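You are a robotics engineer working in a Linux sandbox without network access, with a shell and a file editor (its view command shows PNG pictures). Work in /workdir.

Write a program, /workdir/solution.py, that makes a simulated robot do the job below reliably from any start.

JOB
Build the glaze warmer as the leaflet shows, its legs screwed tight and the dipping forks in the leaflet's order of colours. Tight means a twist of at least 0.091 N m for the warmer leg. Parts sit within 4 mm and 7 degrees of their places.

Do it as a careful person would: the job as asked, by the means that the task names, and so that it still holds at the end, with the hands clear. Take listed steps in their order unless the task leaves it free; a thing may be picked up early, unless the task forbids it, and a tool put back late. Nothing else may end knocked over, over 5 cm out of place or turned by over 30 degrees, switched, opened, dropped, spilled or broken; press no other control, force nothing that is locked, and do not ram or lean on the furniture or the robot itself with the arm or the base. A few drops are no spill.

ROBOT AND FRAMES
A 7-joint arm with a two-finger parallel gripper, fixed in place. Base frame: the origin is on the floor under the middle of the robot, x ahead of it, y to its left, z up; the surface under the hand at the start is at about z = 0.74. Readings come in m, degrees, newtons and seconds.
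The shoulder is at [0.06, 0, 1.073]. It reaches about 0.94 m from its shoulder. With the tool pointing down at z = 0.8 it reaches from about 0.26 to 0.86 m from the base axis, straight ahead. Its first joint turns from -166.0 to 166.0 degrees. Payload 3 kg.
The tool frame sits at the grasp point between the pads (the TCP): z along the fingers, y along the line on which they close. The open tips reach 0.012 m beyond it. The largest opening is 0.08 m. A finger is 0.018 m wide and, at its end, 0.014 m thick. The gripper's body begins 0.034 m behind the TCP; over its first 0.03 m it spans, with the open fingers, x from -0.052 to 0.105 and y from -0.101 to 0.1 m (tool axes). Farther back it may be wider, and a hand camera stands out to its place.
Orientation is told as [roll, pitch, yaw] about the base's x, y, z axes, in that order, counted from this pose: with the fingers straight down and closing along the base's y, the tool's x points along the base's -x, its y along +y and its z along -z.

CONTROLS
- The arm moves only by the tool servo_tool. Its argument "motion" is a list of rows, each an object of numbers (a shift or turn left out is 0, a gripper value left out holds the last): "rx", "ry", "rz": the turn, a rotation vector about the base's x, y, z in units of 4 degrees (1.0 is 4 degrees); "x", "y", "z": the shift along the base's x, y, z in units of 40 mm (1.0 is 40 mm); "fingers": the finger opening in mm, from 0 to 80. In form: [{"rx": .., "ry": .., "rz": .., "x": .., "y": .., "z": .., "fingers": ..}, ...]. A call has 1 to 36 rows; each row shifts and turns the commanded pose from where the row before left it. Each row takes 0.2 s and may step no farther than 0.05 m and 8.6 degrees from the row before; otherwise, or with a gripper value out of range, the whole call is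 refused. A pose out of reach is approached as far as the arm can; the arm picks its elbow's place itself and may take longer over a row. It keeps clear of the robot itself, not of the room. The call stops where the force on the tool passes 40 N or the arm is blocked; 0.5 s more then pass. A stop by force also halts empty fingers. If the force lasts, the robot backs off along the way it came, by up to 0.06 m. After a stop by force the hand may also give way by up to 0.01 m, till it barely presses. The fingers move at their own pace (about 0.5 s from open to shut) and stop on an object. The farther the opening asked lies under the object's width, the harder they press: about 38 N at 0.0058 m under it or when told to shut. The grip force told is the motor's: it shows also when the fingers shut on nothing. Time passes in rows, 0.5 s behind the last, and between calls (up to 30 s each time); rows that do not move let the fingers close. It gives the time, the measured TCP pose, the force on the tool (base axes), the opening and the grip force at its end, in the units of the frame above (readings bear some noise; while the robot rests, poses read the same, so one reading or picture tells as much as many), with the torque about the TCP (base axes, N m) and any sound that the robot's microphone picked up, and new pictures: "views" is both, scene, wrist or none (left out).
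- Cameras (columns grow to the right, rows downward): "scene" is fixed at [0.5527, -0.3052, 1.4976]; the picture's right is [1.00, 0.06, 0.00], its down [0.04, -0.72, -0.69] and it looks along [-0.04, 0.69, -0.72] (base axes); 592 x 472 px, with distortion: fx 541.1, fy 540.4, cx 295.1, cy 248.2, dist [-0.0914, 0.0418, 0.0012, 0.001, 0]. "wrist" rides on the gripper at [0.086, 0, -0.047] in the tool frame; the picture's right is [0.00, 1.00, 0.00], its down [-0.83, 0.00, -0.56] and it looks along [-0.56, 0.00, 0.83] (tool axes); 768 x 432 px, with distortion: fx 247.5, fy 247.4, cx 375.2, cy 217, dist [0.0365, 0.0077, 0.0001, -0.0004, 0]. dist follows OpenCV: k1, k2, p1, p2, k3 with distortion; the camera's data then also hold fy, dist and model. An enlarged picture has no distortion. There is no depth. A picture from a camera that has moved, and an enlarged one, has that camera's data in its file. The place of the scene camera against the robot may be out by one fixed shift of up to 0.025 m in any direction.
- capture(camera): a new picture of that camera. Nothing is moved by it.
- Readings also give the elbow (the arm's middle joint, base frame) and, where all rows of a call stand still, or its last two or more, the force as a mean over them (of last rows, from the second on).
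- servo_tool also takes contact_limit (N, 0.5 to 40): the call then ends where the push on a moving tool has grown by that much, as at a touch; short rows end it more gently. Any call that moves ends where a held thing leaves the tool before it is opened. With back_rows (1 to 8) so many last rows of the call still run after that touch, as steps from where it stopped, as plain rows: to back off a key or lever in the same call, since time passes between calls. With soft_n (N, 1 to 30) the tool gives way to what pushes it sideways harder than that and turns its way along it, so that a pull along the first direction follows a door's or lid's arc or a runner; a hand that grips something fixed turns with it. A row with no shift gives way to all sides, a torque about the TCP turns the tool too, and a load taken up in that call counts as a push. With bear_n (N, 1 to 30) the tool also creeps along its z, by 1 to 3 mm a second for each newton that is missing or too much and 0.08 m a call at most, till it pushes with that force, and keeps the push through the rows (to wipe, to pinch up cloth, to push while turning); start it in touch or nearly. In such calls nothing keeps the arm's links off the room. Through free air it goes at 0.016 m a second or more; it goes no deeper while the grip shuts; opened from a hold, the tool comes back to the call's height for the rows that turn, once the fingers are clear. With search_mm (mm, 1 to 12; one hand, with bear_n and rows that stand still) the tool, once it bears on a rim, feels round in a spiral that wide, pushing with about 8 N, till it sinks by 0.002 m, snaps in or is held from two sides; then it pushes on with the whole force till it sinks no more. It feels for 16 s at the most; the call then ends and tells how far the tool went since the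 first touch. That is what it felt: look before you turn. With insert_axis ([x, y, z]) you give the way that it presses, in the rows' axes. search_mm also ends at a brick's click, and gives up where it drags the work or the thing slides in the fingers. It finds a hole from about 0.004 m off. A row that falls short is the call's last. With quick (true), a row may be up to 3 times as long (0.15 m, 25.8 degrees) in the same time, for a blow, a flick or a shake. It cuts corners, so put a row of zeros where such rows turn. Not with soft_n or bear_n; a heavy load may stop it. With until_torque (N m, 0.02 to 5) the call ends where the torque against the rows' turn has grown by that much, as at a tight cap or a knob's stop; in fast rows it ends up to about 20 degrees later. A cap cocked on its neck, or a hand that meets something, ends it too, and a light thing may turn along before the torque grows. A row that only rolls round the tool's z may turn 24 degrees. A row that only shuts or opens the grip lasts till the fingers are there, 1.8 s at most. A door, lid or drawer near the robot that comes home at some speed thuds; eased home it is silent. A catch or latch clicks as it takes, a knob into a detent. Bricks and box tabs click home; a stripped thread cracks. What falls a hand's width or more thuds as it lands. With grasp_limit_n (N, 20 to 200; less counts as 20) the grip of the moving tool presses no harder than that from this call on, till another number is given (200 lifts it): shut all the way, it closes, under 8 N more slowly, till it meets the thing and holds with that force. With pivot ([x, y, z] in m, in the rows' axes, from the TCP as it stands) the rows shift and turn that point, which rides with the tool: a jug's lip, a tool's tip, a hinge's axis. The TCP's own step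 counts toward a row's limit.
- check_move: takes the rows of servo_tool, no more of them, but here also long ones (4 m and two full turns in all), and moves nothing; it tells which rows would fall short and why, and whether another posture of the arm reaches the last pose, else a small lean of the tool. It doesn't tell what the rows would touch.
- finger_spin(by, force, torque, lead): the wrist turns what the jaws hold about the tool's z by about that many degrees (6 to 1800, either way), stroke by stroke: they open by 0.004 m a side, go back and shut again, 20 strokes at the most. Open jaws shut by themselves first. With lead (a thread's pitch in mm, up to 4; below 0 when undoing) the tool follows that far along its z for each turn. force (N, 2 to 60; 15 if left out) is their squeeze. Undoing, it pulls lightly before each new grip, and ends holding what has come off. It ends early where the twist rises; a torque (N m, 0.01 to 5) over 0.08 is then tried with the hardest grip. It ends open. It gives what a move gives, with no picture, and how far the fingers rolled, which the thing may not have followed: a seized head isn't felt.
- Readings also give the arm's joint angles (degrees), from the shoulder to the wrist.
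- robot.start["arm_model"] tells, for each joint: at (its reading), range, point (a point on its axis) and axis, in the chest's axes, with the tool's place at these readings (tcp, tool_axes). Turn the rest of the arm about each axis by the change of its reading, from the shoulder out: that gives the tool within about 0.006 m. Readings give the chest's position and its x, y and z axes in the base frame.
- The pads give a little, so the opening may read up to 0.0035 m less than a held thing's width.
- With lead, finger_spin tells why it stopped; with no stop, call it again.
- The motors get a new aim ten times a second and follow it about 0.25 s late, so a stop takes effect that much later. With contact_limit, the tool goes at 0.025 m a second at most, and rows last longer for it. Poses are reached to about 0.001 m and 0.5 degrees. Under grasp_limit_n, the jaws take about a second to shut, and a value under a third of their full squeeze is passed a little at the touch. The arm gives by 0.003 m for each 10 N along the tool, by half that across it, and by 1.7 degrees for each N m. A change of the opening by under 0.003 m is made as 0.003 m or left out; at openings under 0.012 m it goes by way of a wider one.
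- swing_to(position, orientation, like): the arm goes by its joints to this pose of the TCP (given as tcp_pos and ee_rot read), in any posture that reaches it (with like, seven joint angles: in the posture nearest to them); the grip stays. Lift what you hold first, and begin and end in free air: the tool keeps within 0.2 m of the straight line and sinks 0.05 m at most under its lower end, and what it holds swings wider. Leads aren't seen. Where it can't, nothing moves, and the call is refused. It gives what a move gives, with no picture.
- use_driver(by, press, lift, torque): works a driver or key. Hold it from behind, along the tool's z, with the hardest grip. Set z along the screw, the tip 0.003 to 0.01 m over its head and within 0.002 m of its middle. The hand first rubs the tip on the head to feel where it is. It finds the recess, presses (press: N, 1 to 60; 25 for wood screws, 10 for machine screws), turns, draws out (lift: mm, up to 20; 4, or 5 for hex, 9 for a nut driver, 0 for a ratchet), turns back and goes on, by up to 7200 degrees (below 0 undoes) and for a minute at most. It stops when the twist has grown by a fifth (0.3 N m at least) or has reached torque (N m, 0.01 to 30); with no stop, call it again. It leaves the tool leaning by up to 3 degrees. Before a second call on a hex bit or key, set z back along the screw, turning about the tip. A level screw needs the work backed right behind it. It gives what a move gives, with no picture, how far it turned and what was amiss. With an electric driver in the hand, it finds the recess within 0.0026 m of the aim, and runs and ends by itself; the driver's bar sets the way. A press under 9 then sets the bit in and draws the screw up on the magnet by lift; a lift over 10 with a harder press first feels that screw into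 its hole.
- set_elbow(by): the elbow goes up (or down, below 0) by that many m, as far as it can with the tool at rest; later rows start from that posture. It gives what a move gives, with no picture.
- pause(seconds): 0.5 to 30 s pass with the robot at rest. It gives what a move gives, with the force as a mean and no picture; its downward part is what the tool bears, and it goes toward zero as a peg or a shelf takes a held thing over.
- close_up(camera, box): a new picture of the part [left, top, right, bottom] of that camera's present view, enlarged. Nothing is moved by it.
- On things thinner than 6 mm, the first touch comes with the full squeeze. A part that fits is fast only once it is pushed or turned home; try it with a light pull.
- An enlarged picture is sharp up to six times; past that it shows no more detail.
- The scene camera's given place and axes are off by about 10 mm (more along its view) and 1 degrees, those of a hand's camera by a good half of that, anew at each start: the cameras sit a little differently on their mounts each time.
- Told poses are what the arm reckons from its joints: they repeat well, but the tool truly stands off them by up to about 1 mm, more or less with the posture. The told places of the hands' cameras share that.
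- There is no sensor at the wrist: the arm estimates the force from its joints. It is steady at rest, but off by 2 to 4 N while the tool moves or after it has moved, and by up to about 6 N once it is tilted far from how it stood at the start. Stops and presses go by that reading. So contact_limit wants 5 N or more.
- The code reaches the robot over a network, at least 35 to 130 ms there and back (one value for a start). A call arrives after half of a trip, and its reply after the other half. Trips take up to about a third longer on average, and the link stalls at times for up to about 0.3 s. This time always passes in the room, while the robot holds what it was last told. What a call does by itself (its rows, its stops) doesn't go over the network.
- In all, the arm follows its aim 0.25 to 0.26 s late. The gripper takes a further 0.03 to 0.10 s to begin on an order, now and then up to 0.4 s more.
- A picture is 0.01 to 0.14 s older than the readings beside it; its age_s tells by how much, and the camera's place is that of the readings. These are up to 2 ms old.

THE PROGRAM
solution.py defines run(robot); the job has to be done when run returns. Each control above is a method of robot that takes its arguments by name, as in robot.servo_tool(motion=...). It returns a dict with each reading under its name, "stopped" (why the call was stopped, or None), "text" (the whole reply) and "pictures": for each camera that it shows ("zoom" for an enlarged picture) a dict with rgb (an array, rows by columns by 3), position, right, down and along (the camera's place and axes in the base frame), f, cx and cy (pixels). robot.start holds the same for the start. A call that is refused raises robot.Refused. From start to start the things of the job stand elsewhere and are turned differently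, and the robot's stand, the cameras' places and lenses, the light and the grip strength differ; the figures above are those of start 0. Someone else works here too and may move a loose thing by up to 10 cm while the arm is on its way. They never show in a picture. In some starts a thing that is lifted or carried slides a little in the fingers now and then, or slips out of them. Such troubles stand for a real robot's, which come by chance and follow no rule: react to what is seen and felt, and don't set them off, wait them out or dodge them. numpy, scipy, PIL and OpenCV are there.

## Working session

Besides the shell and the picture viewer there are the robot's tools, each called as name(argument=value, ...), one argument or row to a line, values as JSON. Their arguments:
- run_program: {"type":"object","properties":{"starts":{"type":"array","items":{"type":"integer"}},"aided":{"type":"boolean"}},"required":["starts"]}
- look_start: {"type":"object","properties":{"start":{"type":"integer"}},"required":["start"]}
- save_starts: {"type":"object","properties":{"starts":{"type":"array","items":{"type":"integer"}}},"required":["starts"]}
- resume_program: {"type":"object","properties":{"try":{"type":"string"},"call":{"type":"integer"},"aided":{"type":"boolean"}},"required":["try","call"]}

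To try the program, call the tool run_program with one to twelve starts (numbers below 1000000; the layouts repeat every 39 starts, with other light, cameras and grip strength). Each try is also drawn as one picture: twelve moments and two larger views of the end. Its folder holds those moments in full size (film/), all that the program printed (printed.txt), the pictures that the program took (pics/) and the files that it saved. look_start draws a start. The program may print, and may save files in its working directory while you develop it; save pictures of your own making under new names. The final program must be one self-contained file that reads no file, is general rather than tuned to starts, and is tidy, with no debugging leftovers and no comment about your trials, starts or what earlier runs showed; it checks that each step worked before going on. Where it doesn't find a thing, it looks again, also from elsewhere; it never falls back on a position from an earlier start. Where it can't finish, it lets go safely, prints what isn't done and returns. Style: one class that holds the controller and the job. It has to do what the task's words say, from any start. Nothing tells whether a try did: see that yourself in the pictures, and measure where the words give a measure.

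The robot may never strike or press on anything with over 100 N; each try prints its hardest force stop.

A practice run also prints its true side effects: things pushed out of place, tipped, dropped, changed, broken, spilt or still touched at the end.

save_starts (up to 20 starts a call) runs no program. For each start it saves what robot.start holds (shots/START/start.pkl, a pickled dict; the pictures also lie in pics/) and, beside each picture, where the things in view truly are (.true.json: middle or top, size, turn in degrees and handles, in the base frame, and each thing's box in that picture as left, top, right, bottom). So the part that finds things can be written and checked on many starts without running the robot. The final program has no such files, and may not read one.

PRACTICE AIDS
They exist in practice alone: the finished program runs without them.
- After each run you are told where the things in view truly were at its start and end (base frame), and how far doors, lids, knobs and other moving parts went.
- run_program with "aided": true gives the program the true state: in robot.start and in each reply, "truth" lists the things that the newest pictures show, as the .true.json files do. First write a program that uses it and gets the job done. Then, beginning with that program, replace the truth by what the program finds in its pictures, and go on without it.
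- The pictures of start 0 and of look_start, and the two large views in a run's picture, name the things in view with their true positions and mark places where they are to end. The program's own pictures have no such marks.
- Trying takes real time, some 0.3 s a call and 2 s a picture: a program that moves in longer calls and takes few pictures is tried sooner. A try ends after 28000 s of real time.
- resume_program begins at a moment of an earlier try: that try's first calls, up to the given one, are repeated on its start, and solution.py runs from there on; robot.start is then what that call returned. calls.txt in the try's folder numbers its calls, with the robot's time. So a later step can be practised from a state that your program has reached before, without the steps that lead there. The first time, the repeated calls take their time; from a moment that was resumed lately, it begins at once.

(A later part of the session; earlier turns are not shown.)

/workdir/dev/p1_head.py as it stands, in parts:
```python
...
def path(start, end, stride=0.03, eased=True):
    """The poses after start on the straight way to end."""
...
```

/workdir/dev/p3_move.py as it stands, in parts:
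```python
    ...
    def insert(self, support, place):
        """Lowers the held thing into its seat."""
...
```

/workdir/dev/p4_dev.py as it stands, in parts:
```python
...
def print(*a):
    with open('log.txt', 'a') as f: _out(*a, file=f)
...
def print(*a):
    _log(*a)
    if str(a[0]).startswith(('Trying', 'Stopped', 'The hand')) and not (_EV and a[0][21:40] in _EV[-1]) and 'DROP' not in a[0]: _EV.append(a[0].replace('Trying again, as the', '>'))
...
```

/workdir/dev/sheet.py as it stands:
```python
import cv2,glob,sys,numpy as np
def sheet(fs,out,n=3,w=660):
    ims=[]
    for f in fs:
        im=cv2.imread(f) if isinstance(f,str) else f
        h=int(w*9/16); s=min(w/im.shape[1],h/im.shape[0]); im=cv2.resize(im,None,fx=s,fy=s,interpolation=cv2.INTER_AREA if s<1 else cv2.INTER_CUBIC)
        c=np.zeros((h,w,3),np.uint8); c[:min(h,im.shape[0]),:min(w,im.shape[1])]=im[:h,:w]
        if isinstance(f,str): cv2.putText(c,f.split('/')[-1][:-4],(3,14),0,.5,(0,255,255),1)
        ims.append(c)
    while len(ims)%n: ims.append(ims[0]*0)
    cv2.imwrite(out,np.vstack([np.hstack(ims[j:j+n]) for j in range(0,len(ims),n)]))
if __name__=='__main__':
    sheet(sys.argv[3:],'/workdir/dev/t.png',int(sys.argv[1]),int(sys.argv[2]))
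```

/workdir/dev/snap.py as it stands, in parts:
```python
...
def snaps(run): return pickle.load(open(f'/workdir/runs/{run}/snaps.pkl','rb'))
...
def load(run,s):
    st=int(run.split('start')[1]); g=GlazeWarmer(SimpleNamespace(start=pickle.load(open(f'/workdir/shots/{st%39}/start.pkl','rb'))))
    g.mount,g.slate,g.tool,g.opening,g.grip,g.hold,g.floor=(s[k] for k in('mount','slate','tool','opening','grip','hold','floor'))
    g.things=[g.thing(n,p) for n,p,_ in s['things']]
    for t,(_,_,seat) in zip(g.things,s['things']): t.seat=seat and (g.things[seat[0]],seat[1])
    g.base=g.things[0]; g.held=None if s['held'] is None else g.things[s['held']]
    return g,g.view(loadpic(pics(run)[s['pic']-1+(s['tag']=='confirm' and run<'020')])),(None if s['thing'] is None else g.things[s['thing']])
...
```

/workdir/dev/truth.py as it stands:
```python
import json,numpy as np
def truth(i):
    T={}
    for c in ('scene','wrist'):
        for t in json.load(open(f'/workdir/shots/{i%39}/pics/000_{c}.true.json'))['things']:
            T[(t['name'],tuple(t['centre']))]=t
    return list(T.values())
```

run_program(
  starts=[1,41,43,47,50,52,68,72,73,74],
)

```text
start 1: the program ran to its end; ended at 918 s after 292 calls; force stops 1, the hardest at 40 N; side effects: none; picture: runs/027_start1/film.png
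truly, at the start (base frame, m): warmer base middle [0.481, 0.389, 0.758], turned 132.0 degrees; candle holder middle [0.296, 0.723, 0.759], turned 1.0 degrees; tealight middle [0.305, 0.616, 0.758], turned -64.0 degrees; wind screen middle [0.234, 0.668, 0.766], turned -147.0 degrees; top plate middle [0.419, 0.663, 0.766], turned -45.0 degrees; glaze pot middle [0.748, 0.37, 0.775], turned -53.0 degrees; glaze pot lid middle [0.614, 0.506, 0.765], turned -70.0 degrees; dip cup middle [0.674, 0.244, 0.767], turned -121.0 degrees; dip cup middle [0.844, 0.228, 0.767], turned 160.0 degrees; blue dipping fork middle [0.666, 0.14, 0.811], turned -45.0 degrees; green dipping fork middle [0.603, 0.203, 0.811], turned -45.0 degrees; yellow dipping fork middle [0.698, 0.108, 0.811], turned -45.0 degrees; pink dipping fork middle [0.635, 0.171, 0.811], turned -45.0 degrees; warmer leg middle [0.221, 0.585, 0.798], turned -45.0 degrees; warmer leg middle [0.253, 0.553, 0.798], turned -45.0 degrees; warmer leg middle [0.285, 0.521, 0.798], turned -45.0 degrees
truly, at the end (base frame, m): warmer base middle [0.482, 0.388, 0.758], turned 132.0 degrees; candle holder middle [0.296, 0.723, 0.759], turned 1.0 degrees; tealight middle [0.305, 0.616, 0.758], turned -64.0 degrees; wind screen middle [0.234, 0.668, 0.766], turned -147.0 degrees; top plate middle [0.419, 0.663, 0.766], turned -45.0 degrees; glaze pot middle [0.748, 0.37, 0.775], turned -53.0 degrees; glaze pot lid middle [0.615, 0.505, 0.765], turned -70.0 degrees; dip cup middle [0.844, 0.228, 0.767], turned 160.0 degrees; warmer leg middle [0.458, 0.35, 0.799], turned -114.0 degrees; warmer leg middle [0.516, 0.287, 0.799], turned -5.0 degrees; warmer leg middle [0.521, 0.408, 0.799], turned -65.0 degrees; warmer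 leg middle [0.579, 0.344, 0.799], turned -126.0 degrees; beech work board middle [0.537, 0.424, 0.745], turned -45.0 degrees; leg block middle [0.268, 0.538, 0.758], turned -45.0 degrees; plate rest middle [0.414, 0.668, 0.757], turned -45.0 degrees; warmer leaflet middle [0.71, 0.645, 0.873], turned -45.0 degrees
#34 leg DROP (lift 22 way 105) | #63 search leg | #97 leg DROP (lift 22 way 51) | #107 relay | #137 relay | #166 leg DROP (lift 29 way 76) | #176 relay | #240 leg DROP (lift 23 way 252) | #259 leg slid [4. 1. 4.] [-1.  4. -0.] sh0.93 lift 36 way 1 | #263 search leg | #265 leg slid [-8. -2.  1.] [-1. -1. -0.] sh0.61 lift -9 way 123

start 41: the program ran to its end; ended at 916 s after 307 calls; force stops 0; side effects: none; picture: runs/027_start41/film.png
truly, at the start (base frame, m): warmer base middle [0.53, 0.343, 0.758], turned -48.0 degrees; candle holder middle [0.402, 0.51, 0.759], turned 125.0 degrees; tealight middle [0.368, 0.558, 0.758], turned -48.0 degrees; wind screen middle [0.33, 0.683, 0.766], turned 26.0 degrees; top plate middle [0.463, 0.624, 0.766], turned -48.0 degrees; glaze pot middle [0.816, 0.248, 0.775], turned 55.0 degrees; glaze pot lid middle [0.606, 0.472, 0.765], turned 146.0 degrees; dip cup middle [0.671, 0.21, 0.767], turned -28.0 degrees; dip cup middle [0.826, 0.117, 0.767], turned -45.0 degrees; blue dipping fork middle [0.687, 0.089, 0.811], turned -48.0 degrees; green dipping fork middle [0.626, 0.156, 0.811], turned -48.0 degrees; yellow dipping fork middle [0.717, 0.056, 0.811], turned -48.0 degrees; pink dipping fork middle [0.656, 0.123, 0.811], turned -48.0 degrees; warmer leg middle [0.262, 0.555, 0.798], turned -48.0 degrees; warmer leg middle [0.293, 0.522, 0.798], turned -48.0 degrees; warmer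 leg middle [0.323, 0.489, 0.798], turned -48.0 degrees
truly, at the end (base frame, m): warmer base middle [0.532, 0.345, 0.758], turned -48.0 degrees; candle holder middle [0.402, 0.51, 0.759], turned 125.0 degrees; tealight middle [0.368, 0.558, 0.758], turned -48.0 degrees; wind screen middle [0.33, 0.682, 0.766], turned 26.0 degrees; top plate middle [0.463, 0.624, 0.766], turned -48.0 degrees; glaze pot middle [0.816, 0.248, 0.775], turned 55.0 degrees; glaze pot lid middle [0.606, 0.472, 0.765], turned 146.0 degrees; dip cup middle [0.671, 0.209, 0.767], turned -28.0 degrees; dip cup middle [0.826, 0.117, 0.767], turned -45.0 degrees; blue dipping fork middle [0.687, 0.089, 0.811], turned -48.0 degrees; green dipping fork middle [0.626, 0.156, 0.811], turned -48.0 degrees; yellow dipping fork middle [0.717, 0.056, 0.811], turned -48.0 degrees; pink dipping fork middle [0.657, 0.123, 0.811], turned -48.0 degrees; warmer leg middle [0.434, 0.388, 0.799], turned -155.0 degrees; warmer leg middle [0.497, 0.446, 0.799], turned -157.0 degrees; warmer leg middle [0.492, 0.325, 0.799], turned 133.0 degrees
#36 leg DROP (lift 23 way 206) | #63 search leg | #97 leg DROP (lift 23 way 227) | #107 relay | #174 leg DROP (lift 27 way 35) | #194 leg slid [-2. -0.  2.] [ 1. -5. -0.] sh0.85 lift 60 way 1 | #197 leg slid [ 2. -2. -1.] [-0.  4. -0.] sh0.96 lift 8 way 215 | #236 leg DROP (lift 22 way 90) | #246 relay

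start 43: the program ran to its end; ended at 1058 s after 344 calls; force stops 0; side effects: none; picture: runs/027_start43/film.png
truly, at the start (base frame, m): warmer base middle [0.357, 0.385, 0.758], turned -45.0 degrees; candle holder middle [0.234, 0.531, 0.759], turned -69.0 degrees; tealight middle [0.154, 0.602, 0.758], turned -102.0 degrees; wind screen middle [0.191, 0.752, 0.766], turned 115.0 degrees; top plate middle [0.277, 0.663, 0.766], turned -45.0 degrees; glaze pot middle [0.703, 0.262, 0.775], turned 65.0 degrees; glaze pot lid middle [0.458, 0.522, 0.765], turned 97.0 degrees; dip cup middle [0.513, 0.245, 0.767], turned 134.0 degrees; dip cup middle [0.639, 0.15, 0.767], turned -70.0 degrees; blue dipping fork middle [0.525, 0.14, 0.811], turned -45.0 degrees; green dipping fork middle [0.461, 0.203, 0.811], turned -45.0 degrees; yellow dipping fork middle [0.557, 0.108, 0.811], turned -45.0 degrees; pink dipping fork middle [0.493, 0.171, 0.811], turned -45.0 degrees; warmer leg middle [0.08, 0.585, 0.798], turned -45.0 degrees; warmer leg middle [0.111, 0.553, 0.798], turned -45.0 degrees; warmer leg middle [0.143, 0.521, 0.798], turned -45.0 degrees
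truly, at the end (base frame, m): warmer base middle [0.356, 0.384, 0.758], turned -45.0 degrees; candle holder middle [0.234, 0.531, 0.759], turned -69.0 degrees; tealight middle [0.154, 0.602, 0.758], turned -102.0 degrees; wind screen middle [0.191, 0.752, 0.766], turned 115.0 degrees; top plate middle [0.277, 0.663, 0.766], turned -45.0 degrees; glaze pot middle [0.703, 0.262, 0.775], turned 65.0 degrees; glaze pot lid middle [0.458, 0.522, 0.765], turned 97.0 degrees; dip cup middle [0.513, 0.245, 0.767], turned 134.0 degrees; dip cup middle [0.639, 0.15, 0.767], turned -70.0 degrees; blue dipping fork middle [0.525, 0.14, 0.811], turned -45.0 degrees; green dipping fork middle [0.462, 0.203, 0.811], turned -45.0 degrees; yellow dipping fork middle [0.557, 0.108, 0.811], turned -45.0 degrees; pink dipping fork middle [0.493, 0.171, 0.811], turned -45.0 degrees; warmer leg middle [0.256, 0.422, 0.799], turned -153.0 degrees; warmer leg middle [0.317, 0.483, 0.799], turned -176.0 degrees; warmer leg middle [0.317, 0.362, 0.799], turned 39.0 degrees
#35 leg DROP (lift 23 way 216) | #93 leg DROP (lift 23 way 118) | #103 relay | #122 leg is not where it was (lift -21 way 374) | #180 leg DROP (lift 28 way 218) | #190 relay | #200 leg slipped out of the fingers (lift 56 way 172) | #210 relay | #275 leg DROP (lift 23 way 135) | #285 relay

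start 47: the program ran to its end; ended at 862 s after 286 calls; force stops 0; side effects: none; picture: runs/027_start47/film.png
truly, at the start (base frame, m): warmer base middle [0.463, 0.353, 0.758], turned -43.0 degrees; candle holder middle [0.3, 0.555, 0.759], turned 116.0 degrees; tealight middle [0.255, 0.705, 0.758], turned 123.0 degrees; wind screen middle [0.206, 0.64, 0.766], turned 58.0 degrees; top plate middle [0.373, 0.628, 0.766], turned -43.0 degrees; glaze pot middle [0.797, 0.262, 0.775], turned 140.0 degrees; glaze pot lid middle [0.587, 0.43, 0.765], turned -143.0 degrees; dip cup middle [0.643, 0.239, 0.767], turned -43.0 degrees; dip cup middle [0.769, 0.125, 0.767], turned 120.0 degrees; blue dipping fork middle [0.639, 0.113, 0.811], turned -43.0 degrees; green dipping fork middle [0.573, 0.175, 0.811], turned -43.0 degrees; yellow dipping fork middle [0.672, 0.083, 0.811], turned -43.0 degrees; pink dipping fork middle [0.606, 0.144, 0.811], turned -43.0 degrees; warmer leg middle [0.178, 0.544, 0.798], turned -43.0 degrees; warmer leg middle [0.211, 0.513, 0.798], turned -43.0 degrees; warmer leg middle [0.244, 0.482, 0.798], turned -43.0 degrees
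truly, at the end (base frame, m): warmer base middle [0.457, 0.35, 0.758], turned -43.0 degrees; candle holder middle [0.3, 0.555, 0.759], turned 116.0 degrees; tealight middle [0.255, 0.705, 0.758], turned 123.0 degrees; wind screen middle [0.206, 0.64, 0.766], turned 58.0 degrees; top plate middle [0.374, 0.628, 0.766], turned -43.0 degrees; glaze pot middle [0.797, 0.262, 0.775], turned 140.0 degrees; glaze pot lid middle [0.587, 0.43, 0.765], turned -143.0 degrees; dip cup middle [0.643, 0.239, 0.767], turned -43.0 degrees; dip cup middle [0.769, 0.125, 0.767], turned 120.0 degrees; blue dipping fork middle [0.639, 0.113, 0.811], turned -43.0 degrees; green dipping fork middle [0.573, 0.175, 0.811], turned -43.0 degrees; yellow dipping fork middle [0.672, 0.083, 0.811], turned -43.0 degrees; pink dipping fork middle [0.606, 0.144, 0.811], turned -43.0 degrees; warmer leg middle [0.356, 0.385, 0.799], turned -41.0 degrees; warmer leg middle [0.414, 0.448, 0.799], turned -35.0 degrees; warmer leg middle [0.42, 0.327, 0.799], turned 165.0 degrees
#34 leg DROP (lift 23 way 216) | #95 leg DROP (lift 24 way 234) | #153 leg DROP (lift 23 way 108) | #163 relay | #174 leg slid [4. 2. 4.] [1. 3. 0.] sh0.90 lift 15 way 287 | #233 leg DROP (lift 23 way 39)

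start 50: the program ran to its end; ended at 861 s after 292 calls; force stops 0; side effects: none; picture: runs/027_start50/film.png
truly, at the start (base frame, m): warmer base middle [0.561, 0.381, 0.758], turned -46.0 degrees; candle holder middle [0.448, 0.536, 0.759], turned -46.0 degrees; tealight middle [0.359, 0.621, 0.758], turned 42.0 degrees; wind screen middle [0.304, 0.685, 0.766], turned -32.0 degrees; top plate middle [0.487, 0.661, 0.766], turned -46.0 degrees; glaze pot middle [0.915, 0.294, 0.775], turned 158.0 degrees; glaze pot lid middle [0.69, 0.456, 0.765], turned 33.0 degrees; dip cup middle [0.735, 0.257, 0.767], turned -46.0 degrees; dip cup middle [0.784, 0.196, 0.767], turned -11.0 degrees; blue dipping fork middle [0.724, 0.132, 0.811], turned -46.0 degrees; green dipping fork middle [0.662, 0.197, 0.811], turned -46.0 degrees; yellow dipping fork middle [0.755, 0.1, 0.811], turned -46.0 degrees; pink dipping fork middle [0.693, 0.164, 0.811], turned -46.0 degrees; warmer leg middle [0.288, 0.587, 0.798], turned -46.0 degrees; warmer leg middle [0.319, 0.554, 0.798], turned -46.0 degrees; warmer leg middle [0.35, 0.522, 0.798], turned -46.0 degrees
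truly, at the end (base frame, m): warmer base middle [0.561, 0.383, 0.758], turned -47.0 degrees; candle holder middle [0.448, 0.536, 0.759], turned -46.0 degrees; tealight middle [0.36, 0.621, 0.758], turned 42.0 degrees; wind screen middle [0.304, 0.685, 0.766], turned -32.0 degrees; top plate middle [0.487, 0.661, 0.766], turned -46.0 degrees; glaze pot middle [0.915, 0.294, 0.775], turned 158.0 degrees; glaze pot lid middle [0.69, 0.456, 0.765], turned 33.0 degrees; dip cup middle [0.735, 0.257, 0.767], turned -46.0 degrees; dip cup middle [0.784, 0.196, 0.767], turned -11.0 degrees; blue dipping fork middle [0.724, 0.132, 0.811], turned -46.0 degrees; green dipping fork middle [0.662, 0.197, 0.811], turned -46.0 degrees; yellow dipping fork middle [0.755, 0.1, 0.811], turned -46.0 degrees; pink dipping fork middle [0.693, 0.164, 0.811], turned -46.0 degrees; warmer leg middle [0.352, 0.513, 0.774], turned 39.0 degrees; warmer leg middle [0.525, 0.483, 0.799], turned 133.0 degrees; warmer leg middle [0.522, 0.362, 0.799], turned 103.0 degrees
#35 leg DROP (lift 22 way 216) | #100 leg DROP (lift 23 way 75) | #110 relay | #144 search leg | #178 leg DROP (lift 28 way 219) | #188 relay | #223 search leg | #257 leg DROP (lift 23 way 120) | #267 relay | > leg can't be reached. | #272 relay | > leg can't be reached. | #276 relay | > leg can't be reached. | #280 relay | > leg can't be reached. | #284 relay | > leg can't be reached. | #288 relay

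start 52: the program ran to its end; ended at 636 s after 325 calls; force stops 0; side effects: warmer leg2 on the floor; picture: runs/027_start52/film.png
truly, at the start (base frame, m): warmer base middle [0.492, 0.388, 0.758], turned -44.0 degrees; candle holder middle [0.33, 0.747, 0.759], turned 146.0 degrees; tealight middle [0.321, 0.573, 0.758], turned -118.0 degrees; wind screen middle [0.26, 0.651, 0.766], turned -44.0 degrees; top plate middle [0.41, 0.665, 0.766], turned -44.0 degrees; glaze pot middle [0.826, 0.279, 0.775], turned -31.0 degrees; glaze pot lid middle [0.623, 0.492, 0.765], turned -128.0 degrees; dip cup middle [0.67, 0.27, 0.767], turned -44.0 degrees; dip cup middle [0.741, 0.2, 0.767], turned -44.0 degrees; blue dipping fork middle [0.662, 0.144, 0.811], turned -44.0 degrees; green dipping fork middle [0.598, 0.207, 0.811], turned -44.0 degrees; yellow dipping fork middle [0.694, 0.113, 0.811], turned -44.0 degrees; pink dipping fork middle [0.63, 0.176, 0.811], turned -44.0 degrees; warmer leg middle [0.213, 0.585, 0.798], turned -44.0 degrees; warmer leg middle [0.245, 0.554, 0.798], turned -44.0 degrees; warmer leg middle [0.277, 0.522, 0.798], turned -44.0 degrees
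truly, at the end (base frame, m): warmer base middle [0.492, 0.388, 0.758], turned -44.0 degrees; candle holder middle [0.33, 0.747, 0.759], turned 146.0 degrees; tealight middle [0.321, 0.573, 0.758], turned -118.0 degrees; wind screen middle [0.26, 0.651, 0.766], turned -44.0 degrees; top plate middle [0.41, 0.665, 0.766], turned -44.0 degrees; glaze pot middle [0.826, 0.279, 0.775], turned -31.0 degrees; glaze pot lid middle [0.623, 0.492, 0.765], turned -128.0 degrees; dip cup middle [0.67, 0.27, 0.767], turned -44.0 degrees; dip cup middle [0.741, 0.2, 0.767], turned -44.0 degrees; blue dipping fork middle [0.662, 0.144, 0.811], turned -44.0 degrees; green dipping fork middle [0.598, 0.207, 0.811], turned -44.0 degrees; yellow dipping fork middle [0.694, 0.113, 0.811], turned -44.0 degrees; pink dipping fork middle [0.63, 0.176, 0.811], turned -44.0 degrees; warmer leg middle [0.213, 0.585, 0.798], turned -45.0 degrees; warmer leg middle [0.244, 0.554, 0.798], turned -45.0 degrees; warmer leg middle [0.272, 0.242, 0.008], turned -128.0 degrees
#35 leg DROP (lift 23 way 107) | #45 relay | #110 leg DROP (lift 22 way 227) | Trying again, as not found: leg.

start 68: the program ran to its end; ended at 989 s after 315 calls; force stops 0; side effects: none; picture: runs/027_start68/film.png
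truly, at the start (base frame, m): warmer base middle [0.535, 0.259, 0.758], turned 136.0 degrees; candle holder middle [0.383, 0.43, 0.759], turned 138.0 degrees; tealight middle [0.355, 0.482, 0.758], turned -44.0 degrees; wind screen middle [0.313, 0.605, 0.766], turned -165.0 degrees; top plate middle [0.446, 0.554, 0.766], turned -44.0 degrees; glaze pot middle [0.914, 0.162, 0.775], turned -62.0 degrees; glaze pot lid middle [0.582, 0.415, 0.765], turned -151.0 degrees; dip cup middle [0.805, 0.063, 0.767], turned -7.0 degrees; dip cup middle [0.771, 0.231, 0.767], turned 122.0 degrees; blue dipping fork middle [0.701, 0.033, 0.811], turned -44.0 degrees; green dipping fork middle [0.637, 0.096, 0.811], turned -44.0 degrees; yellow dipping fork middle [0.733, 0.002, 0.811], turned -44.0 degrees; pink dipping fork middle [0.669, 0.065, 0.811], turned -44.0 degrees; warmer leg middle [0.25, 0.473, 0.798], turned -44.0 degrees; warmer leg middle [0.282, 0.441, 0.798], turned -44.0 degrees; warmer leg middle [0.314, 0.41, 0.798], turned -44.0 degrees
truly, at the end (base frame, m): warmer base middle [0.536, 0.26, 0.758], turned 135.0 degrees; candle holder middle [0.383, 0.43, 0.759], turned 138.0 degrees; wind screen middle [0.313, 0.605, 0.766], turned -165.0 degrees; top plate middle [0.446, 0.554, 0.766], turned -44.0 degrees; glaze pot middle [0.915, 0.162, 0.775], turned -62.0 degrees; glaze pot lid middle [0.582, 0.416, 0.765], turned -151.0 degrees; dip cup middle [0.805, 0.063, 0.767], turned -7.0 degrees; dip cup middle [0.771, 0.231, 0.767], turned 122.0 degrees; blue dipping fork middle [0.701, 0.033, 0.811], turned -44.0 degrees; green dipping fork middle [0.637, 0.096, 0.811], turned -44.0 degrees; yellow dipping fork middle [0.733, 0.002, 0.811], turned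 -44.0 degrees; pink dipping fork middle [0.669, 0.065, 0.811], turned -44.0 degrees; warmer leg middle [0.514, 0.221, 0.799], turned 114.0 degrees; warmer leg middle [0.575, 0.16, 0.799], turned -143.0 degrees; warmer leg middle [0.575, 0.282, 0.799], turned -141.0 degrees; warmer leg middle [0.636, 0.221, 0.799], turned -77.0 degrees
#35 leg DROP (lift 23 way 142) | #91 leg DROP (lift 23 way 327) | #101 relay | #151 relay | #178 leg DROP (lift 31 way 62) | #188 relay | #259 leg DROP (lift 23 way 255) | #279 leg slid [-1. -1.  1.] [ 0. -3. -0.] sh0.85 lift 59 way 0 | #286 search leg

start 72: the program ran to its end; ended at 834 s after 251 calls; force stops 0; side effects: none; picture: runs/027_start72/film.png
truly, at the start (base frame, m): warmer base middle [0.499, 0.449, 0.758], turned -46.0 degrees; candle holder middle [0.386, 0.604, 0.759], turned -46.0 degrees; tealight middle [0.332, 0.66, 0.758], turned -46.0 degrees; wind screen middle [0.294, 0.784, 0.766], turned -69.0 degrees; top plate middle [0.426, 0.729, 0.766], turned -46.0 degrees; glaze pot middle [0.868, 0.328, 0.775], turned 152.0 degrees; glaze pot lid middle [0.628, 0.514, 0.765], turned 32.0 degrees; dip cup middle [0.792, 0.255, 0.767], turned -146.0 degrees; dip cup middle [0.709, 0.391, 0.767], turned 34.0 degrees; blue dipping fork middle [0.66, 0.199, 0.811], turned -46.0 degrees; green dipping fork middle [0.598, 0.264, 0.811], turned -46.0 degrees; yellow dipping fork middle [0.691, 0.166, 0.811], turned -46.0 degrees; pink dipping fork middle [0.629, 0.232, 0.811], turned -46.0 degrees; warmer leg middle [0.226, 0.656, 0.798], turned -46.0 degrees; warmer leg middle [0.257, 0.623, 0.798], turned -46.0 degrees; warmer leg middle [0.288, 0.59, 0.798], turned -46.0 degrees
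truly, at the end (base frame, m): warmer base middle [0.499, 0.448, 0.758], turned -47.0 degrees; candle holder middle [0.384, 0.605, 0.759], turned -45.0 degrees; tealight middle [0.332, 0.66, 0.758], turned -46.0 degrees; wind screen middle [0.294, 0.784, 0.766], turned -69.0 degrees; top plate middle [0.429, 0.732, 0.766], turned -43.0 degrees; glaze pot middle [0.868, 0.328, 0.775], turned 152.0 degrees; glaze pot lid middle [0.628, 0.514, 0.765], turned 32.0 degrees; dip cup middle [0.792, 0.255, 0.767], turned -146.0 degrees; dip cup middle [0.709, 0.39, 0.767], turned 34.0 degrees; blue dipping fork middle [0.66, 0.199, 0.811], turned -46.0 degrees; green dipping fork middle [0.598, 0.264, 0.811], turned -46.0 degrees; yellow dipping fork middle [0.691, 0.166, 0.811], turned -46.0 degrees; pink dipping fork middle [0.629, 0.232, 0.811], turned -46.0 degrees; warmer leg middle [0.463, 0.549, 0.799], turned 159.0 degrees; warmer leg middle [0.46, 0.428, 0.799], turned 9.0 degrees; warmer leg middle [0.359, 0.582, 0.758], turned 46.0 degrees
#35 leg DROP (lift 23 way 68) | #58 leg slid [7. 0. 4.] [-0.  1.  0.] sh0.81 lift -0 way 205 | #60 leg slid [3. 0. 1.] [0. 2. 0.] sh0.78 lift 5 way 206 | #62 leg slid [ 1. -0.  1.] [-0. -2.  0.] sh0.59 lift 7 way 203 | #64 leg slid [-9.  0. -5.] [0. 1. 0.] sh0.86 lift 18 way 202 | #67 search leg | #101 leg DROP (lift 23 way 61) | #111 relay | #121 leg slid [-20.   2.  26.] [ -2. -16.   0.] sh0.47 lift -4 way 262 | #123 leg slid [-21.   2.  -7.] [ -2. -16.   0.] sh0.68 lift 23 way 261 | #125 leg slid [7. 2. 0.] [-2.  4. -0.] sh0.80 lift 25 way 288 | #152 relay | #161 leg DROP (lift 28 way 253) | #171 relay | #185 relay | #222 relay | > leg can't be reached. | #227 relay | > leg can't be reached. | #231 relay | > leg can't be reached.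 | #235 relay | > leg can't be reached. | #239 relay | > leg can't be reached. | #243 relay | > leg can't be reached. | #247 relay

start 73: the program ran to its end; ended at 582 s after 307 calls; force stops 0; side effects: warmer leg2 on the floor; picture: runs/027_start73/film.png
truly, at the start (base frame, m): warmer base middle [0.461, 0.348, 0.758], turned -46.0 degrees; candle holder middle [0.346, 0.501, 0.759], turned -46.0 degrees; tealight middle [0.282, 0.701, 0.758], turned -60.0 degrees; wind screen middle [0.21, 0.644, 0.766], turned 59.0 degrees; top plate middle [0.384, 0.627, 0.766], turned -46.0 degrees; glaze pot middle [0.765, 0.26, 0.775], turned 162.0 degrees; glaze pot lid middle [0.607, 0.449, 0.765], turned -27.0 degrees; dip cup middle [0.611, 0.227, 0.767], turned -13.0 degrees; dip cup middle [0.733, 0.127, 0.767], turned 146.0 degrees; blue dipping fork middle [0.626, 0.1, 0.811], turned -46.0 degrees; green dipping fork middle [0.563, 0.165, 0.811], turned -46.0 degrees; yellow dipping fork middle [0.657, 0.068, 0.811], turned -46.0 degrees; pink dipping fork middle [0.594, 0.132, 0.811], turned -46.0 degrees; warmer leg middle [0.185, 0.551, 0.798], turned -46.0 degrees; warmer leg middle [0.217, 0.518, 0.798], turned -46.0 degrees; warmer leg middle [0.248, 0.486, 0.798], turned -46.0 degrees
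truly, at the end (base frame, m): warmer base middle [0.46, 0.348, 0.758], turned -46.0 degrees; candle holder middle [0.346, 0.501, 0.759], turned -46.0 degrees; tealight middle [0.282, 0.701, 0.758], turned -60.0 degrees; wind screen middle [0.21, 0.644, 0.766], turned 59.0 degrees; top plate middle [0.384, 0.627, 0.766], turned -46.0 degrees; glaze pot middle [0.765, 0.26, 0.775], turned 162.0 degrees; glaze pot lid middle [0.607, 0.449, 0.765], turned -27.0 degrees; dip cup middle [0.611, 0.227, 0.767], turned -13.0 degrees; dip cup middle [0.733, 0.127, 0.767], turned 146.0 degrees; blue dipping fork middle [0.626, 0.1, 0.811], turned -46.0 degrees; green dipping fork middle [0.563, 0.165, 0.811], turned -46.0 degrees; yellow dipping fork middle [0.657, 0.068, 0.811], turned -46.0 degrees; pink dipping fork middle [0.594, 0.132, 0.811], turned -46.0 degrees; warmer leg middle [0.185, 0.551, 0.798], turned -46.0 degrees; warmer leg middle [0.217, 0.518, 0.798], turned -46.0 degrees; warmer leg middle [0.483, 0.387, 0.799], turned 176.0 degrees
#34 leg DROP (lift 22 way 215) | #93 leg DROP (lift 23 way 227) | Trying again, as not found: leg.

start 74: the program ran to its end; ended at 764 s after 191 calls; force stops 0; side effects: none; picture: runs/027_start74/film.png
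truly, at the start (base frame, m): warmer base middle [0.499, 0.244, 0.758], turned -45.0 degrees; candle holder middle [0.35, 0.445, 0.759], turned -172.0 degrees; tealight middle [0.315, 0.581, 0.758], turned -102.0 degrees; wind screen middle [0.269, 0.509, 0.766], turned -45.0 degrees; top plate middle [0.419, 0.522, 0.766], turned -45.0 degrees; glaze pot middle [0.802, 0.145, 0.775], turned -45.0 degrees; glaze pot lid middle [0.622, 0.367, 0.765], turned -84.0 degrees; dip cup middle [0.675, 0.124, 0.767], turned -45.0 degrees; dip cup middle [0.723, 0.057, 0.767], turned 110.0 degrees; blue dipping fork middle [0.666, -0.002, 0.811], turned -45.0 degrees; green dipping fork middle [0.603, 0.062, 0.811], turned -45.0 degrees; yellow dipping fork middle [0.698, -0.034, 0.811], turned -45.0 degrees; pink dipping fork middle [0.635, 0.03, 0.811], turned -45.0 degrees; warmer leg middle [0.221, 0.444, 0.798], turned -45.0 degrees; warmer leg middle [0.253, 0.412, 0.798], turned -45.0 degrees; warmer leg middle [0.285, 0.38, 0.798], turned -45.0 degrees
truly, at the end (base frame, m): warmer base middle [0.497, 0.243, 0.758], turned -45.0 degrees; candle holder middle [0.35, 0.445, 0.759], turned -172.0 degrees; tealight middle [0.315, 0.58, 0.758], turned -102.0 degrees; wind screen middle [0.269, 0.509, 0.766], turned -45.0 degrees; top plate middle [0.419, 0.522, 0.766], turned -45.0 degrees; glaze pot middle [0.802, 0.145, 0.775], turned -45.0 degrees; glaze pot lid middle [0.622, 0.367, 0.765], turned -84.0 degrees; dip cup middle [0.675, 0.124, 0.767], turned -45.0 degrees; dip cup middle [0.723, 0.057, 0.767], turned 110.0 degrees; blue dipping fork middle [0.667, -0.002, 0.811], turned -45.0 degrees; green dipping fork middle [0.603, 0.062, 0.811], turned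 -45.0 degrees; yellow dipping fork middle [0.698, -0.034, 0.811], turned -45.0 degrees; pink dipping fork middle [0.635, 0.03, 0.811], turned -45.0 degrees; warmer leg middle [0.312, 0.414, 0.758], turned -141.0 degrees; warmer leg middle [0.459, 0.221, 0.799], turned -145.0 degrees; warmer leg middle [0.519, 0.282, 0.799], turned -18.0 degrees
#34 leg DROP (lift 22 way 34) | #44 relay | #74 relay | #83 leg DROP (lift 22 way 252) | #93 relay | #147 relay | #156 leg DROP (lift 23 way 112) | #166 relay | #166 relay | > leg can't be reached. | #171 relay | #171 relay | > leg can't be reached. | #175 relay | #175 relay | > leg can't be reached. | #179 relay | #179 relay | > leg can't be reached. | #183 relay | #183 relay | > leg can't be reached. | #187 relay | #187 relay
```

```bash
cd /workdir/dev; cat > /tmp/t2.py <<'EOF'
import sys; sys.path.insert(0,'/workdir/dev')
from snap import *
fs=[]
for run,call in (('027_start50',999),('027_start72',999),('027_start74',999),('027_start72',112)):
    s=[x for x in snaps(run) if x['tag']=='detect' and x['call']<call][-1]
    g,v,t=load(run,s)
    cv2.imwrite(f'/tmp/{run}_{call}.png',v.rgb[...,::-1]); fs.append(f'/tmp/{run}_{call}.png')
print(' '.join(fs))
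EOF
python3 sheet.py 2 760 $(python3 /tmp/t2.py); cd ..; sed -n '/#111 /,/#127 /p' runs/027_start72/log.txt | grep -v close_up | cut -c1-190; grep -B3 "40 N" runs/027_start1/log.txt | cut -c1-230
```

```text
  settle_rod 2 share 0.83 misfit 3.0 [332.9 609.4 757.2] yaw 135.7 lean 89.9
  settle_rod 2 share 0.73 misfit 9.6 [384.4 560.4 755.3] yaw 135.4 lean 95.4
  detect_rod leg ['[332.9 609.4 757.2] yaw 135.7 lean 89.9']
  plan leg None
!!relay
  spot [561.5 565.7 758.6] yaw -33.7 lean 90.0
  plan leg None
  plan leg None
  plan leg None
  plan leg None
  plan leg None
  plan leg None
  plan leg None
  plan leg pick [100.   0.   0.] put [43.26  0.    0.  ] at z 52
  take leg at [257.7 622.8 760.4] yaw 0.0 lean 0.0
   #112 t314 servo_tool 12 {} -> [257.7 623.5 877.4] [-0.2, 0.0, 100.0] F[0.1, 1.8, 0.0] T[-0.21, -0.03, -0.03] w25.8
  settle leg share 1.00 shift [ 0.33  0.22 -0.01]
   #114 t315 servo_tool 1 {} -> [258.1 622.5 860.5] [0.3, -0.2, 99.9] F[0.8, 0.3, -0.8] T[-0.03, 0.03, -0.24] w25.8
   #115 t318 servo_tool 13 {'contact_limit': 8} -> [257.9 622.7 811.7] [-0.2, 0.0, 99.9] F[0.2, -0.1, 0.8] T[-0.12, -0.01, -0.14] w25.8
   #116 t319 servo_tool 1 {} -> [257.9 622.6 811.8] [-0.2, 0.0, 99.9] F[0.1, 0.1, 0.8] T[-0.13, 0.0, -0.14] w15.6
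   #117 t320 servo_tool 4 {} -> [258.6 622.2 823.3] [-0.2, 0.0, 99.9] F[0.3, 1.3, -1.9] T[-0.09, 0.08, -0.21] w15.6
   #118 t321 servo_tool 1 {} -> [257.7 622.3 834.3] [-0.2, 0.0, 99.9] F[1.6, 1.5, 1.1] T[-0.12, 0.24, -0.23] w15.6
  grip share 1.00 [-0.31 -0.26 51.34] axis [0.03 0.16]
  took True
   #120 t325 servo_tool 11 {} -> [461.4 427.5 834. ] [0.2, 0.2, 136.6] F[-0.7, 2.3, 0.5] T[-0.35, -0.01, -0.22] w14.8
!!leg slid [-20.   2.  26.] [ -2. -16.   0.] sh0.47 lift -4 way 262
  grip share 0.47 [-19.98   1.97  77.08] axis [15.83 -1.65]
  support base n 131 share 1.00 shift [ 0.14 -0.45  0.22] dyaw -0.08; held-seat [-15.73  12.37  -6.92] lean 15.95
   #122 t327 servo_tool 4 {} -> [459.5 428.3 862.7] [-1.5, 16.0, 137.2] F[-0.7, 0.2, -0.2] T[0.03, -0.13, -0.26] w14.8
!!leg slid [-21.   2.  -7.] [ -2. -16.   0.] sh0.68 lift 23 way 261
  grip share 0.68 [-40.55   3.64  70.52] axis [30.78 -3.22]
  support base n 105 share 1.00 shift [-0.31  0.12  0.39] dyaw 0.05; held-seat [-16.99  13.08  19.73] lean 16.63
   #124 t329 servo_tool 4 {} -> [458.2 429.3 863.8] [-4.1, 32.7, 135.9] F[0.5, 0.4, -0.6] T[0.06, -0.05, -0.25] w14.8 J[ 34  28  21 116 -56  54 -43]
!!leg slid [7. 2. 0.] [-2.  4. -0.] sh0.80 lift 25 way 288
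  grip share 0.80 [-34.03   5.9   70.71] axis [27.58 -4.92]
  support base n 39 share 1.00 shift [-0.11  0.04  0.23] dyaw 0.09; held-seat [ 3.73 -5.25 21.93] lean 4.13
   #126 t330 servo_tool 1 {} -> [456.7 429.1 861.5] [-5.4, 28.8, 137.1] F[1.5, 1.8, 0.4] T[-0.11, 0.18, -0.25] w14.8 J[ 32  27  22 118 -56  49 -44]
EVENTS #35 leg DROP (lift 23 way 68) | #58 leg slid [7. 0. 4.] [-0.  1.  0.] sh0.81 lift -0 way 205 | #60 leg slid [3. 0. 1.] [0. 2. 0.] sh0.78 lift 5 way 206 | #62 leg slid [ 1. -0.  1.] [-
  support board n 0 share 0.00 shift [0. 0. 0.] dyaw 0.00; held-seat [-0.6   0.08 18.69] lean 89.82
  goal [532.   511.52 763.01]
   #188 t562 servo_tool 7 {'contact_limit': 6} -> [532.4 511.6 762.2] [0.0, -0.4, -43.1] F[1.9, 3.9, 1.2] T[-0.28, 0.08, -0.06] w15.0
   #189 t563 servo_tool 1 {} -> [531.9 510.9 762. ] [0.0, -0.3, -43.2] F[-0.4, 3.8, -0.4] T[-0.38, -0.03, 0.03] w22.0 STOP stopped in row 1: the force on the tool passed its limit at 40 N (the readings are from after the stop); th
--
   #212 t605 servo_tool 1 {} -> [519.4 410.1 858.9] [0.4, 0.2, -148.3] F[-0.4, 2.3, -0.9] T[-0.2, -0.16, -0.05] w26.0
   #213 t608 servo_tool 12 {'contact_limit': 8} -> [520.1 408.8 814.6] [0.0, -0.1, -148.4] F[-1.2, 1.7, -0.3] T[-0.12, -0.21, 0.1] w26.0
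   #214 t616 finger_spin 0 {'by': 150, 'force': 15, 'torque': 0.1365, 'lead': 1.0} -> [521.9 409.7 814.4] [0.5, -0.4, 61.5] F[-0.3, 1.9, -0.4] T[-0.03, -0.15, 0.0] w25.3
      TEXT mean force: [-0.31, 2.19, -0.73] | stops so far: 1, the hardest at 40 N | fingers rolled: 150.0 | strokes: 2
   #215 t622 servo_tool 31 {} -> [521.5 410.  814.7] [-0.2, 0.2, -148.2] F[-0.1, 2.3, -0.6] T[-0.2, -0.05, 0.06] w25.3
   #216 t630 finger_spin 0 {'by': 150, 'force': 15, 'torque': 0.1365, 'lead': 1.0} -> [520.6 408.3 814.2] [0.0, -0.4, 61.7] F[-0.8, 2.7, -0.7] T[-0.2, -0.15, 0.02] w25.3
      TEXT mean force: [-0.84, 2.65, -0.77] | stops so far: 1, the hardest at 40 N | fingers rolled: 150.0 | strokes: 2
   #217 t637 servo_tool 30 {} -> [520.9 408.3 814.5] [0.1, 0.0, -148.5] F[0.7, 1.3, -1.3] T[-0.06, 0.01, -0.08] w25.3
   #218 t645 finger_spin 0 {'by': 150, 'force': 15, 'torque': 0.1365, 'lead': 1.0} -> [521.3 409.  813.8] [0.0, -0.1, 61.5] F[0.0, 2.9, -1.9] T[-0.2, -0.15, -0.02] w25.3
      TEXT mean force: [0.19, 3.56, -1.84] | stops so far: 1, the hardest at 40 N | fingers rolled: 150.0 | strokes: 2
   #219 t652 servo_tool 31 {} -> [521.2 408.5 814.3] [0.1, 0.1, -148.4] F[-0.2, 1.5, -0.6] T[-0.04, -0.02, 0.04] w25.3
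   #220 t660 finger_spin 0 {'by': 150, 'force': 15, 'torque': 0.1365, 'lead': 1.0} -> [521.  408.5 813.9] [0.0, 0.0, 61.7] F[0.5, 0.3, 0.0] T[-0.07, -0.04, -0.04] w25.3
      TEXT mean force: [0.41, 0.34, -0.06] | stops so far: 1, the hardest at 40 N | fingers rolled: 150.0 | strokes: 2
   #221 t666 servo_tool 30 {} -> [520.7 408.7 813.9] [0.2, 0.0, -148.2] F[0.1, 2.3, 0.4] T[-0.2, 0.1, -0.03] w25.3
   #222 t674 finger_spin 0 {'by': 150, 'force': 15, 'torque': 0.1365, 'lead': 1.0} -> [521.4 409.2 813.6] [-0.1, 0.0, 61.9] F[-0.5, 1.8, 0.4] T[-0.08, -0.15, -0.15] w25.3
      TEXT mean force: [-0.39, 1.75, 0.38] | stops so far: 1, the hardest at 40 N | fingers rolled: 150.0 | strokes: 2
   #223 t680 servo_tool 30 {} -> [521.6 408.9 813.5] [0.1, 0.3, -148.2] F[-1.4, 2.1, -0.7] T[0.02, -0.2, 0.02] w25.3
   #224 t688 finger_spin 0 {'by': 150, 'force': 15, 'torque': 0.1365, 'lead': 1.0} -> [521.2 408.5 813.1] [-0.1, -0.2, 61.7] F[-0.8, 1.6, -0.1] T[-0.03, -0.21, -0.06] w25.3
      TEXT mean force: [-0.75, 1.65, -0.1] | stops so far: 1, the hardest at 40 N | fingers rolled: 150.0 | strokes: 2
   #225 t695 servo_tool 30 {} -> [521.6 408.5 813.1] [0.2, 0.2, -148.2] F[-1.8, 1.2, -1.4] T[-0.13, -0.18, -0.14] w25.3
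   #226 t703 finger_spin 0 {'by': 150, 'force': 15, 'torque': 0.1365, 'lead': 1.0} -> [521.4 408.5 812.5] [0.1, 0.2, 61.7] F[-0.4, 0.9, -0.8] T[0.01, -0.06, 0.0] w25.3
      TEXT mean force: [-0.37, 0.83, -0.83] | stops so far: 1, the hardest at 40 N | fingers rolled: 150.0 | strokes: 2
   #227 t709 servo_tool 30 {} -> [521.3 408.  812.5] [-0.2, -0.2, -148.5] F[-0.5, 3.1, -0.6] T[-0.26, -0.06, -0.09] w25.3
   #228 t721 finger_spin 0 {'by': 150, 'force': 15, 'torque': 0.1365, 'lead': 1.0} -> [520.9 408.5 812.5] [-0.1, -0.2, -170.2] F[-0.6, 1.7, 0.4] T[-0.09, -0.1, -0.05] w25.3 STOP the twist at the wrist rose to the torque asked for
      TEXT mean force: [-0.7, 1.81, 0.41] | stops so far: 1, the hardest at 40 N | fingers rolled: 12.0 | strokes: 2 | stopped: the twist at the wrist rose to the torque asked for
--
   #262 t778 servo_tool 4 {'contact_limit': 7} -> [449.7 359.3 804.1] [-0.4, 44.9, 132.5] F[0.0, 2.7, 3.1] T[0.2, 0.2, 0.03] w14.7 J[ 56  31  -2 121 -56  55 -34]
   #263 t780 servo_tool 6 {'contact_limit': 7} -> [449.  359.7 801.6] [-0.4, 44.9, 132.6] F[-0.7, 2.2, 3.2] T[0.16, 0.1, 0.08] w14.7 J[ 56  32  -2 120 -56  55 -34] STOP stopped in row 6: the force on the tool changed by as much as
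   #264 t790 servo_tool 2 {'bear_n': 8, 'search_mm': 3, 'insert_axis': [0, 0, -1]} -> [451.4 357.1 798.2] [-0.5, 45.6, 132.9] F[0.3, 2.9, 2.4] T[0.07, 0.03, 0.12] w14.7 J[ 55  32  -2 120 -57  55 -34] STOP stopped in row 2: it sank
      TEXT mean force: [-0.53, 2.51, 9.04] | the tool went since the first touch: [0.0024, -0.0027, -0.003] | stops so far: 1, the hardest at 40 N | stopped in row 2: it sank and bears again, or is held from two sides; the command
--
   #269 t796 servo_tool 1 {} -> [455.9 351.6 859.8] [0.3, -0.1, 131.4] F[0.6, 2.8, -1.0] T[-0.09, 0.11, -0.06] w25.7
   #270 t799 servo_tool 12 {'contact_limit': 8} -> [457.2 351.1 813.7] [0.0, -0.3, 131.5] F[-1.0, 2.0, 0.4] T[0.05, -0.1, 0.04] w25.7
   #271 t807 finger_spin 0 {'by': 150, 'force': 15, 'torque': 0.1365, 'lead': 1.0} -> [458.8 350.1 813.3] [0.2, 0.0, -18.4] F[-1.5, 2.1, -0.3] T[-0.12, -0.13, -0.09] w25.3
      TEXT mean force: [-1.14, 1.83, -0.55] | stops so far: 1, the hardest at 40 N | fingers rolled: 150.0 | strokes: 2
   #272 t813 servo_tool 30 {} -> [458.7 350.3 813.4] [0.0, 0.3, 131.5] F[0.8, 1.7, -0.6] T[0.06, 0.08, -0.07] w25.3
   #273 t822 finger_spin 0 {'by': 150, 'force': 15, 'torque': 0.1365, 'lead': 1.0} -> [457.7 350.4 812.8] [-0.1, -0.2, -18.4] F[-0.8, 2.1, -0.8] T[-0.06, -0.04, -0.14] w25.3
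      TEXT mean force: [-0.74, 2.0, -0.54] | stops so far: 1, the hardest at 40 N | fingers rolled: 150.0 | strokes: 2
   #274 t828 servo_tool 30 {} -> [457.6 350.2 812.8] [0.1, 0.0, 131.4] F[-0.8, 2.1, -0.2] T[0.02, -0.03, 0.03] w25.3
   #275 t836 finger_spin 0 {'by': 150, 'force': 15, 'torque': 0.1365, 'lead': 1.0} -> [457.9 350.1 812.4] [0.0, 0.0, -18.6] F[0.3, 0.5, 0.6] T[0.13, 0.03, 0.02] w25.3
      TEXT mean force: [0.13, 0.77, 0.66] | stops so far: 1, the hardest at 40 N | fingers rolled: 150.0 | strokes: 2
   #276 t843 servo_tool 31 {} -> [457.4 350.6 812.6] [0.0, 0.0, 131.6] F[0.7, 1.7, -1.1] T[-0.04, 0.09, -0.04] w25.3
   #277 t850 finger_spin 0 {'by': 150, 'force': 15, 'torque': 0.1365, 'lead': 1.0} -> [458.2 350.3 812.4] [-0.1, 0.0, -18.5] F[-0.3, 0.6, -0.7] T[0.1, -0.07, 0.01] w25.3
      TEXT mean force: [-0.29, 0.61, -0.67] | stops so far: 1, the hardest at 40 N | fingers rolled: 150.0 | strokes: 2
   #278 t857 servo_tool 31 {} -> [458.4 350.  812.2] [0.2, 0.1, 131.7] F[-0.3, 2.2, -0.3] T[-0.13, 0.02, 0.04] w25.3
   #279 t865 finger_spin 0 {'by': 150, 'force': 15, 'torque': 0.1365, 'lead': 1.0} -> [457.2 350.5 812.1] [0.0, 0.1, -18.2] F[-2.0, 2.5, -0.8] T[-0.13, -0.28, 0.05] w25.3
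      TEXT mean force: [-1.98, 2.35, -1.52] | stops so far: 1, the hardest at 40 N | fingers rolled: 150.0 | strokes: 2
   #280 t872 servo_tool 30 {} -> [457.2 350.1 812.5] [0.1, 0.0, 131.3] F[-1.4, 3.4, -1.0] T[-0.28, -0.02, 0.03] w25.3
   #281 t880 finger_spin 0 {'by': 150, 'force': 15, 'torque': 0.1365, 'lead': 1.0} -> [456.8 350.6 812.1] [0.0, -0.1, -18.3] F[-0.1, 3.2, 0.5] T[-0.11, -0.2, -0.03] w25.3
      TEXT mean force: [-0.21, 3.24, 0.3] | stops so far: 1, the hardest at 40 N | fingers rolled: 150.0 | strokes: 2
   #282 t886 servo_tool 30 {} -> [457.3 350.4 812. ] [-0.2, 0.0, 131.3] F[0.2, 2.4, -0.6] T[-0.16, -0.02, -0.08] w25.3
   #283 t894 finger_spin 0 {'by': 150, 'force': 15, 'torque': 0.1365, 'lead': 1.0} -> [458.1 350.1 811.5] [0.0, -0.1, -18.7] F[-1.5, 2.5, -0.4] T[-0.11, 0.0, 0.02] w25.3
      TEXT mean force: [-1.46, 2.45, -0.43] | stops so far: 1, the hardest at 40 N | fingers rolled: 150.0 | strokes: 2
   #284 t901 servo_tool 31 {} -> [457.6 350.2 811.8] [0.0, 0.4, 131.8] F[-1.0, 2.8, -1.3] T[-0.24, -0.11, 0.04] w25.3
   #285 t913 finger_spin 0 {'by': 150, 'force': 15, 'torque': 0.1365, 'lead': 1.0} -> [457.8 350.4 811.9] [0.0, 0.3, 111.8] F[-0.1, 1.9, 0.5] T[-0.11, -0.14, -0.06] w25.3 STOP the twist at the wrist rose to the torque asked for
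      TEXT mean force: [-0.05, 1.97, 0.54] | stops so far: 1, the hardest at 40 N | fingers rolled: 12.0 | strokes: 2 | stopped: the twist at the wrist rose to the torque asked for
```

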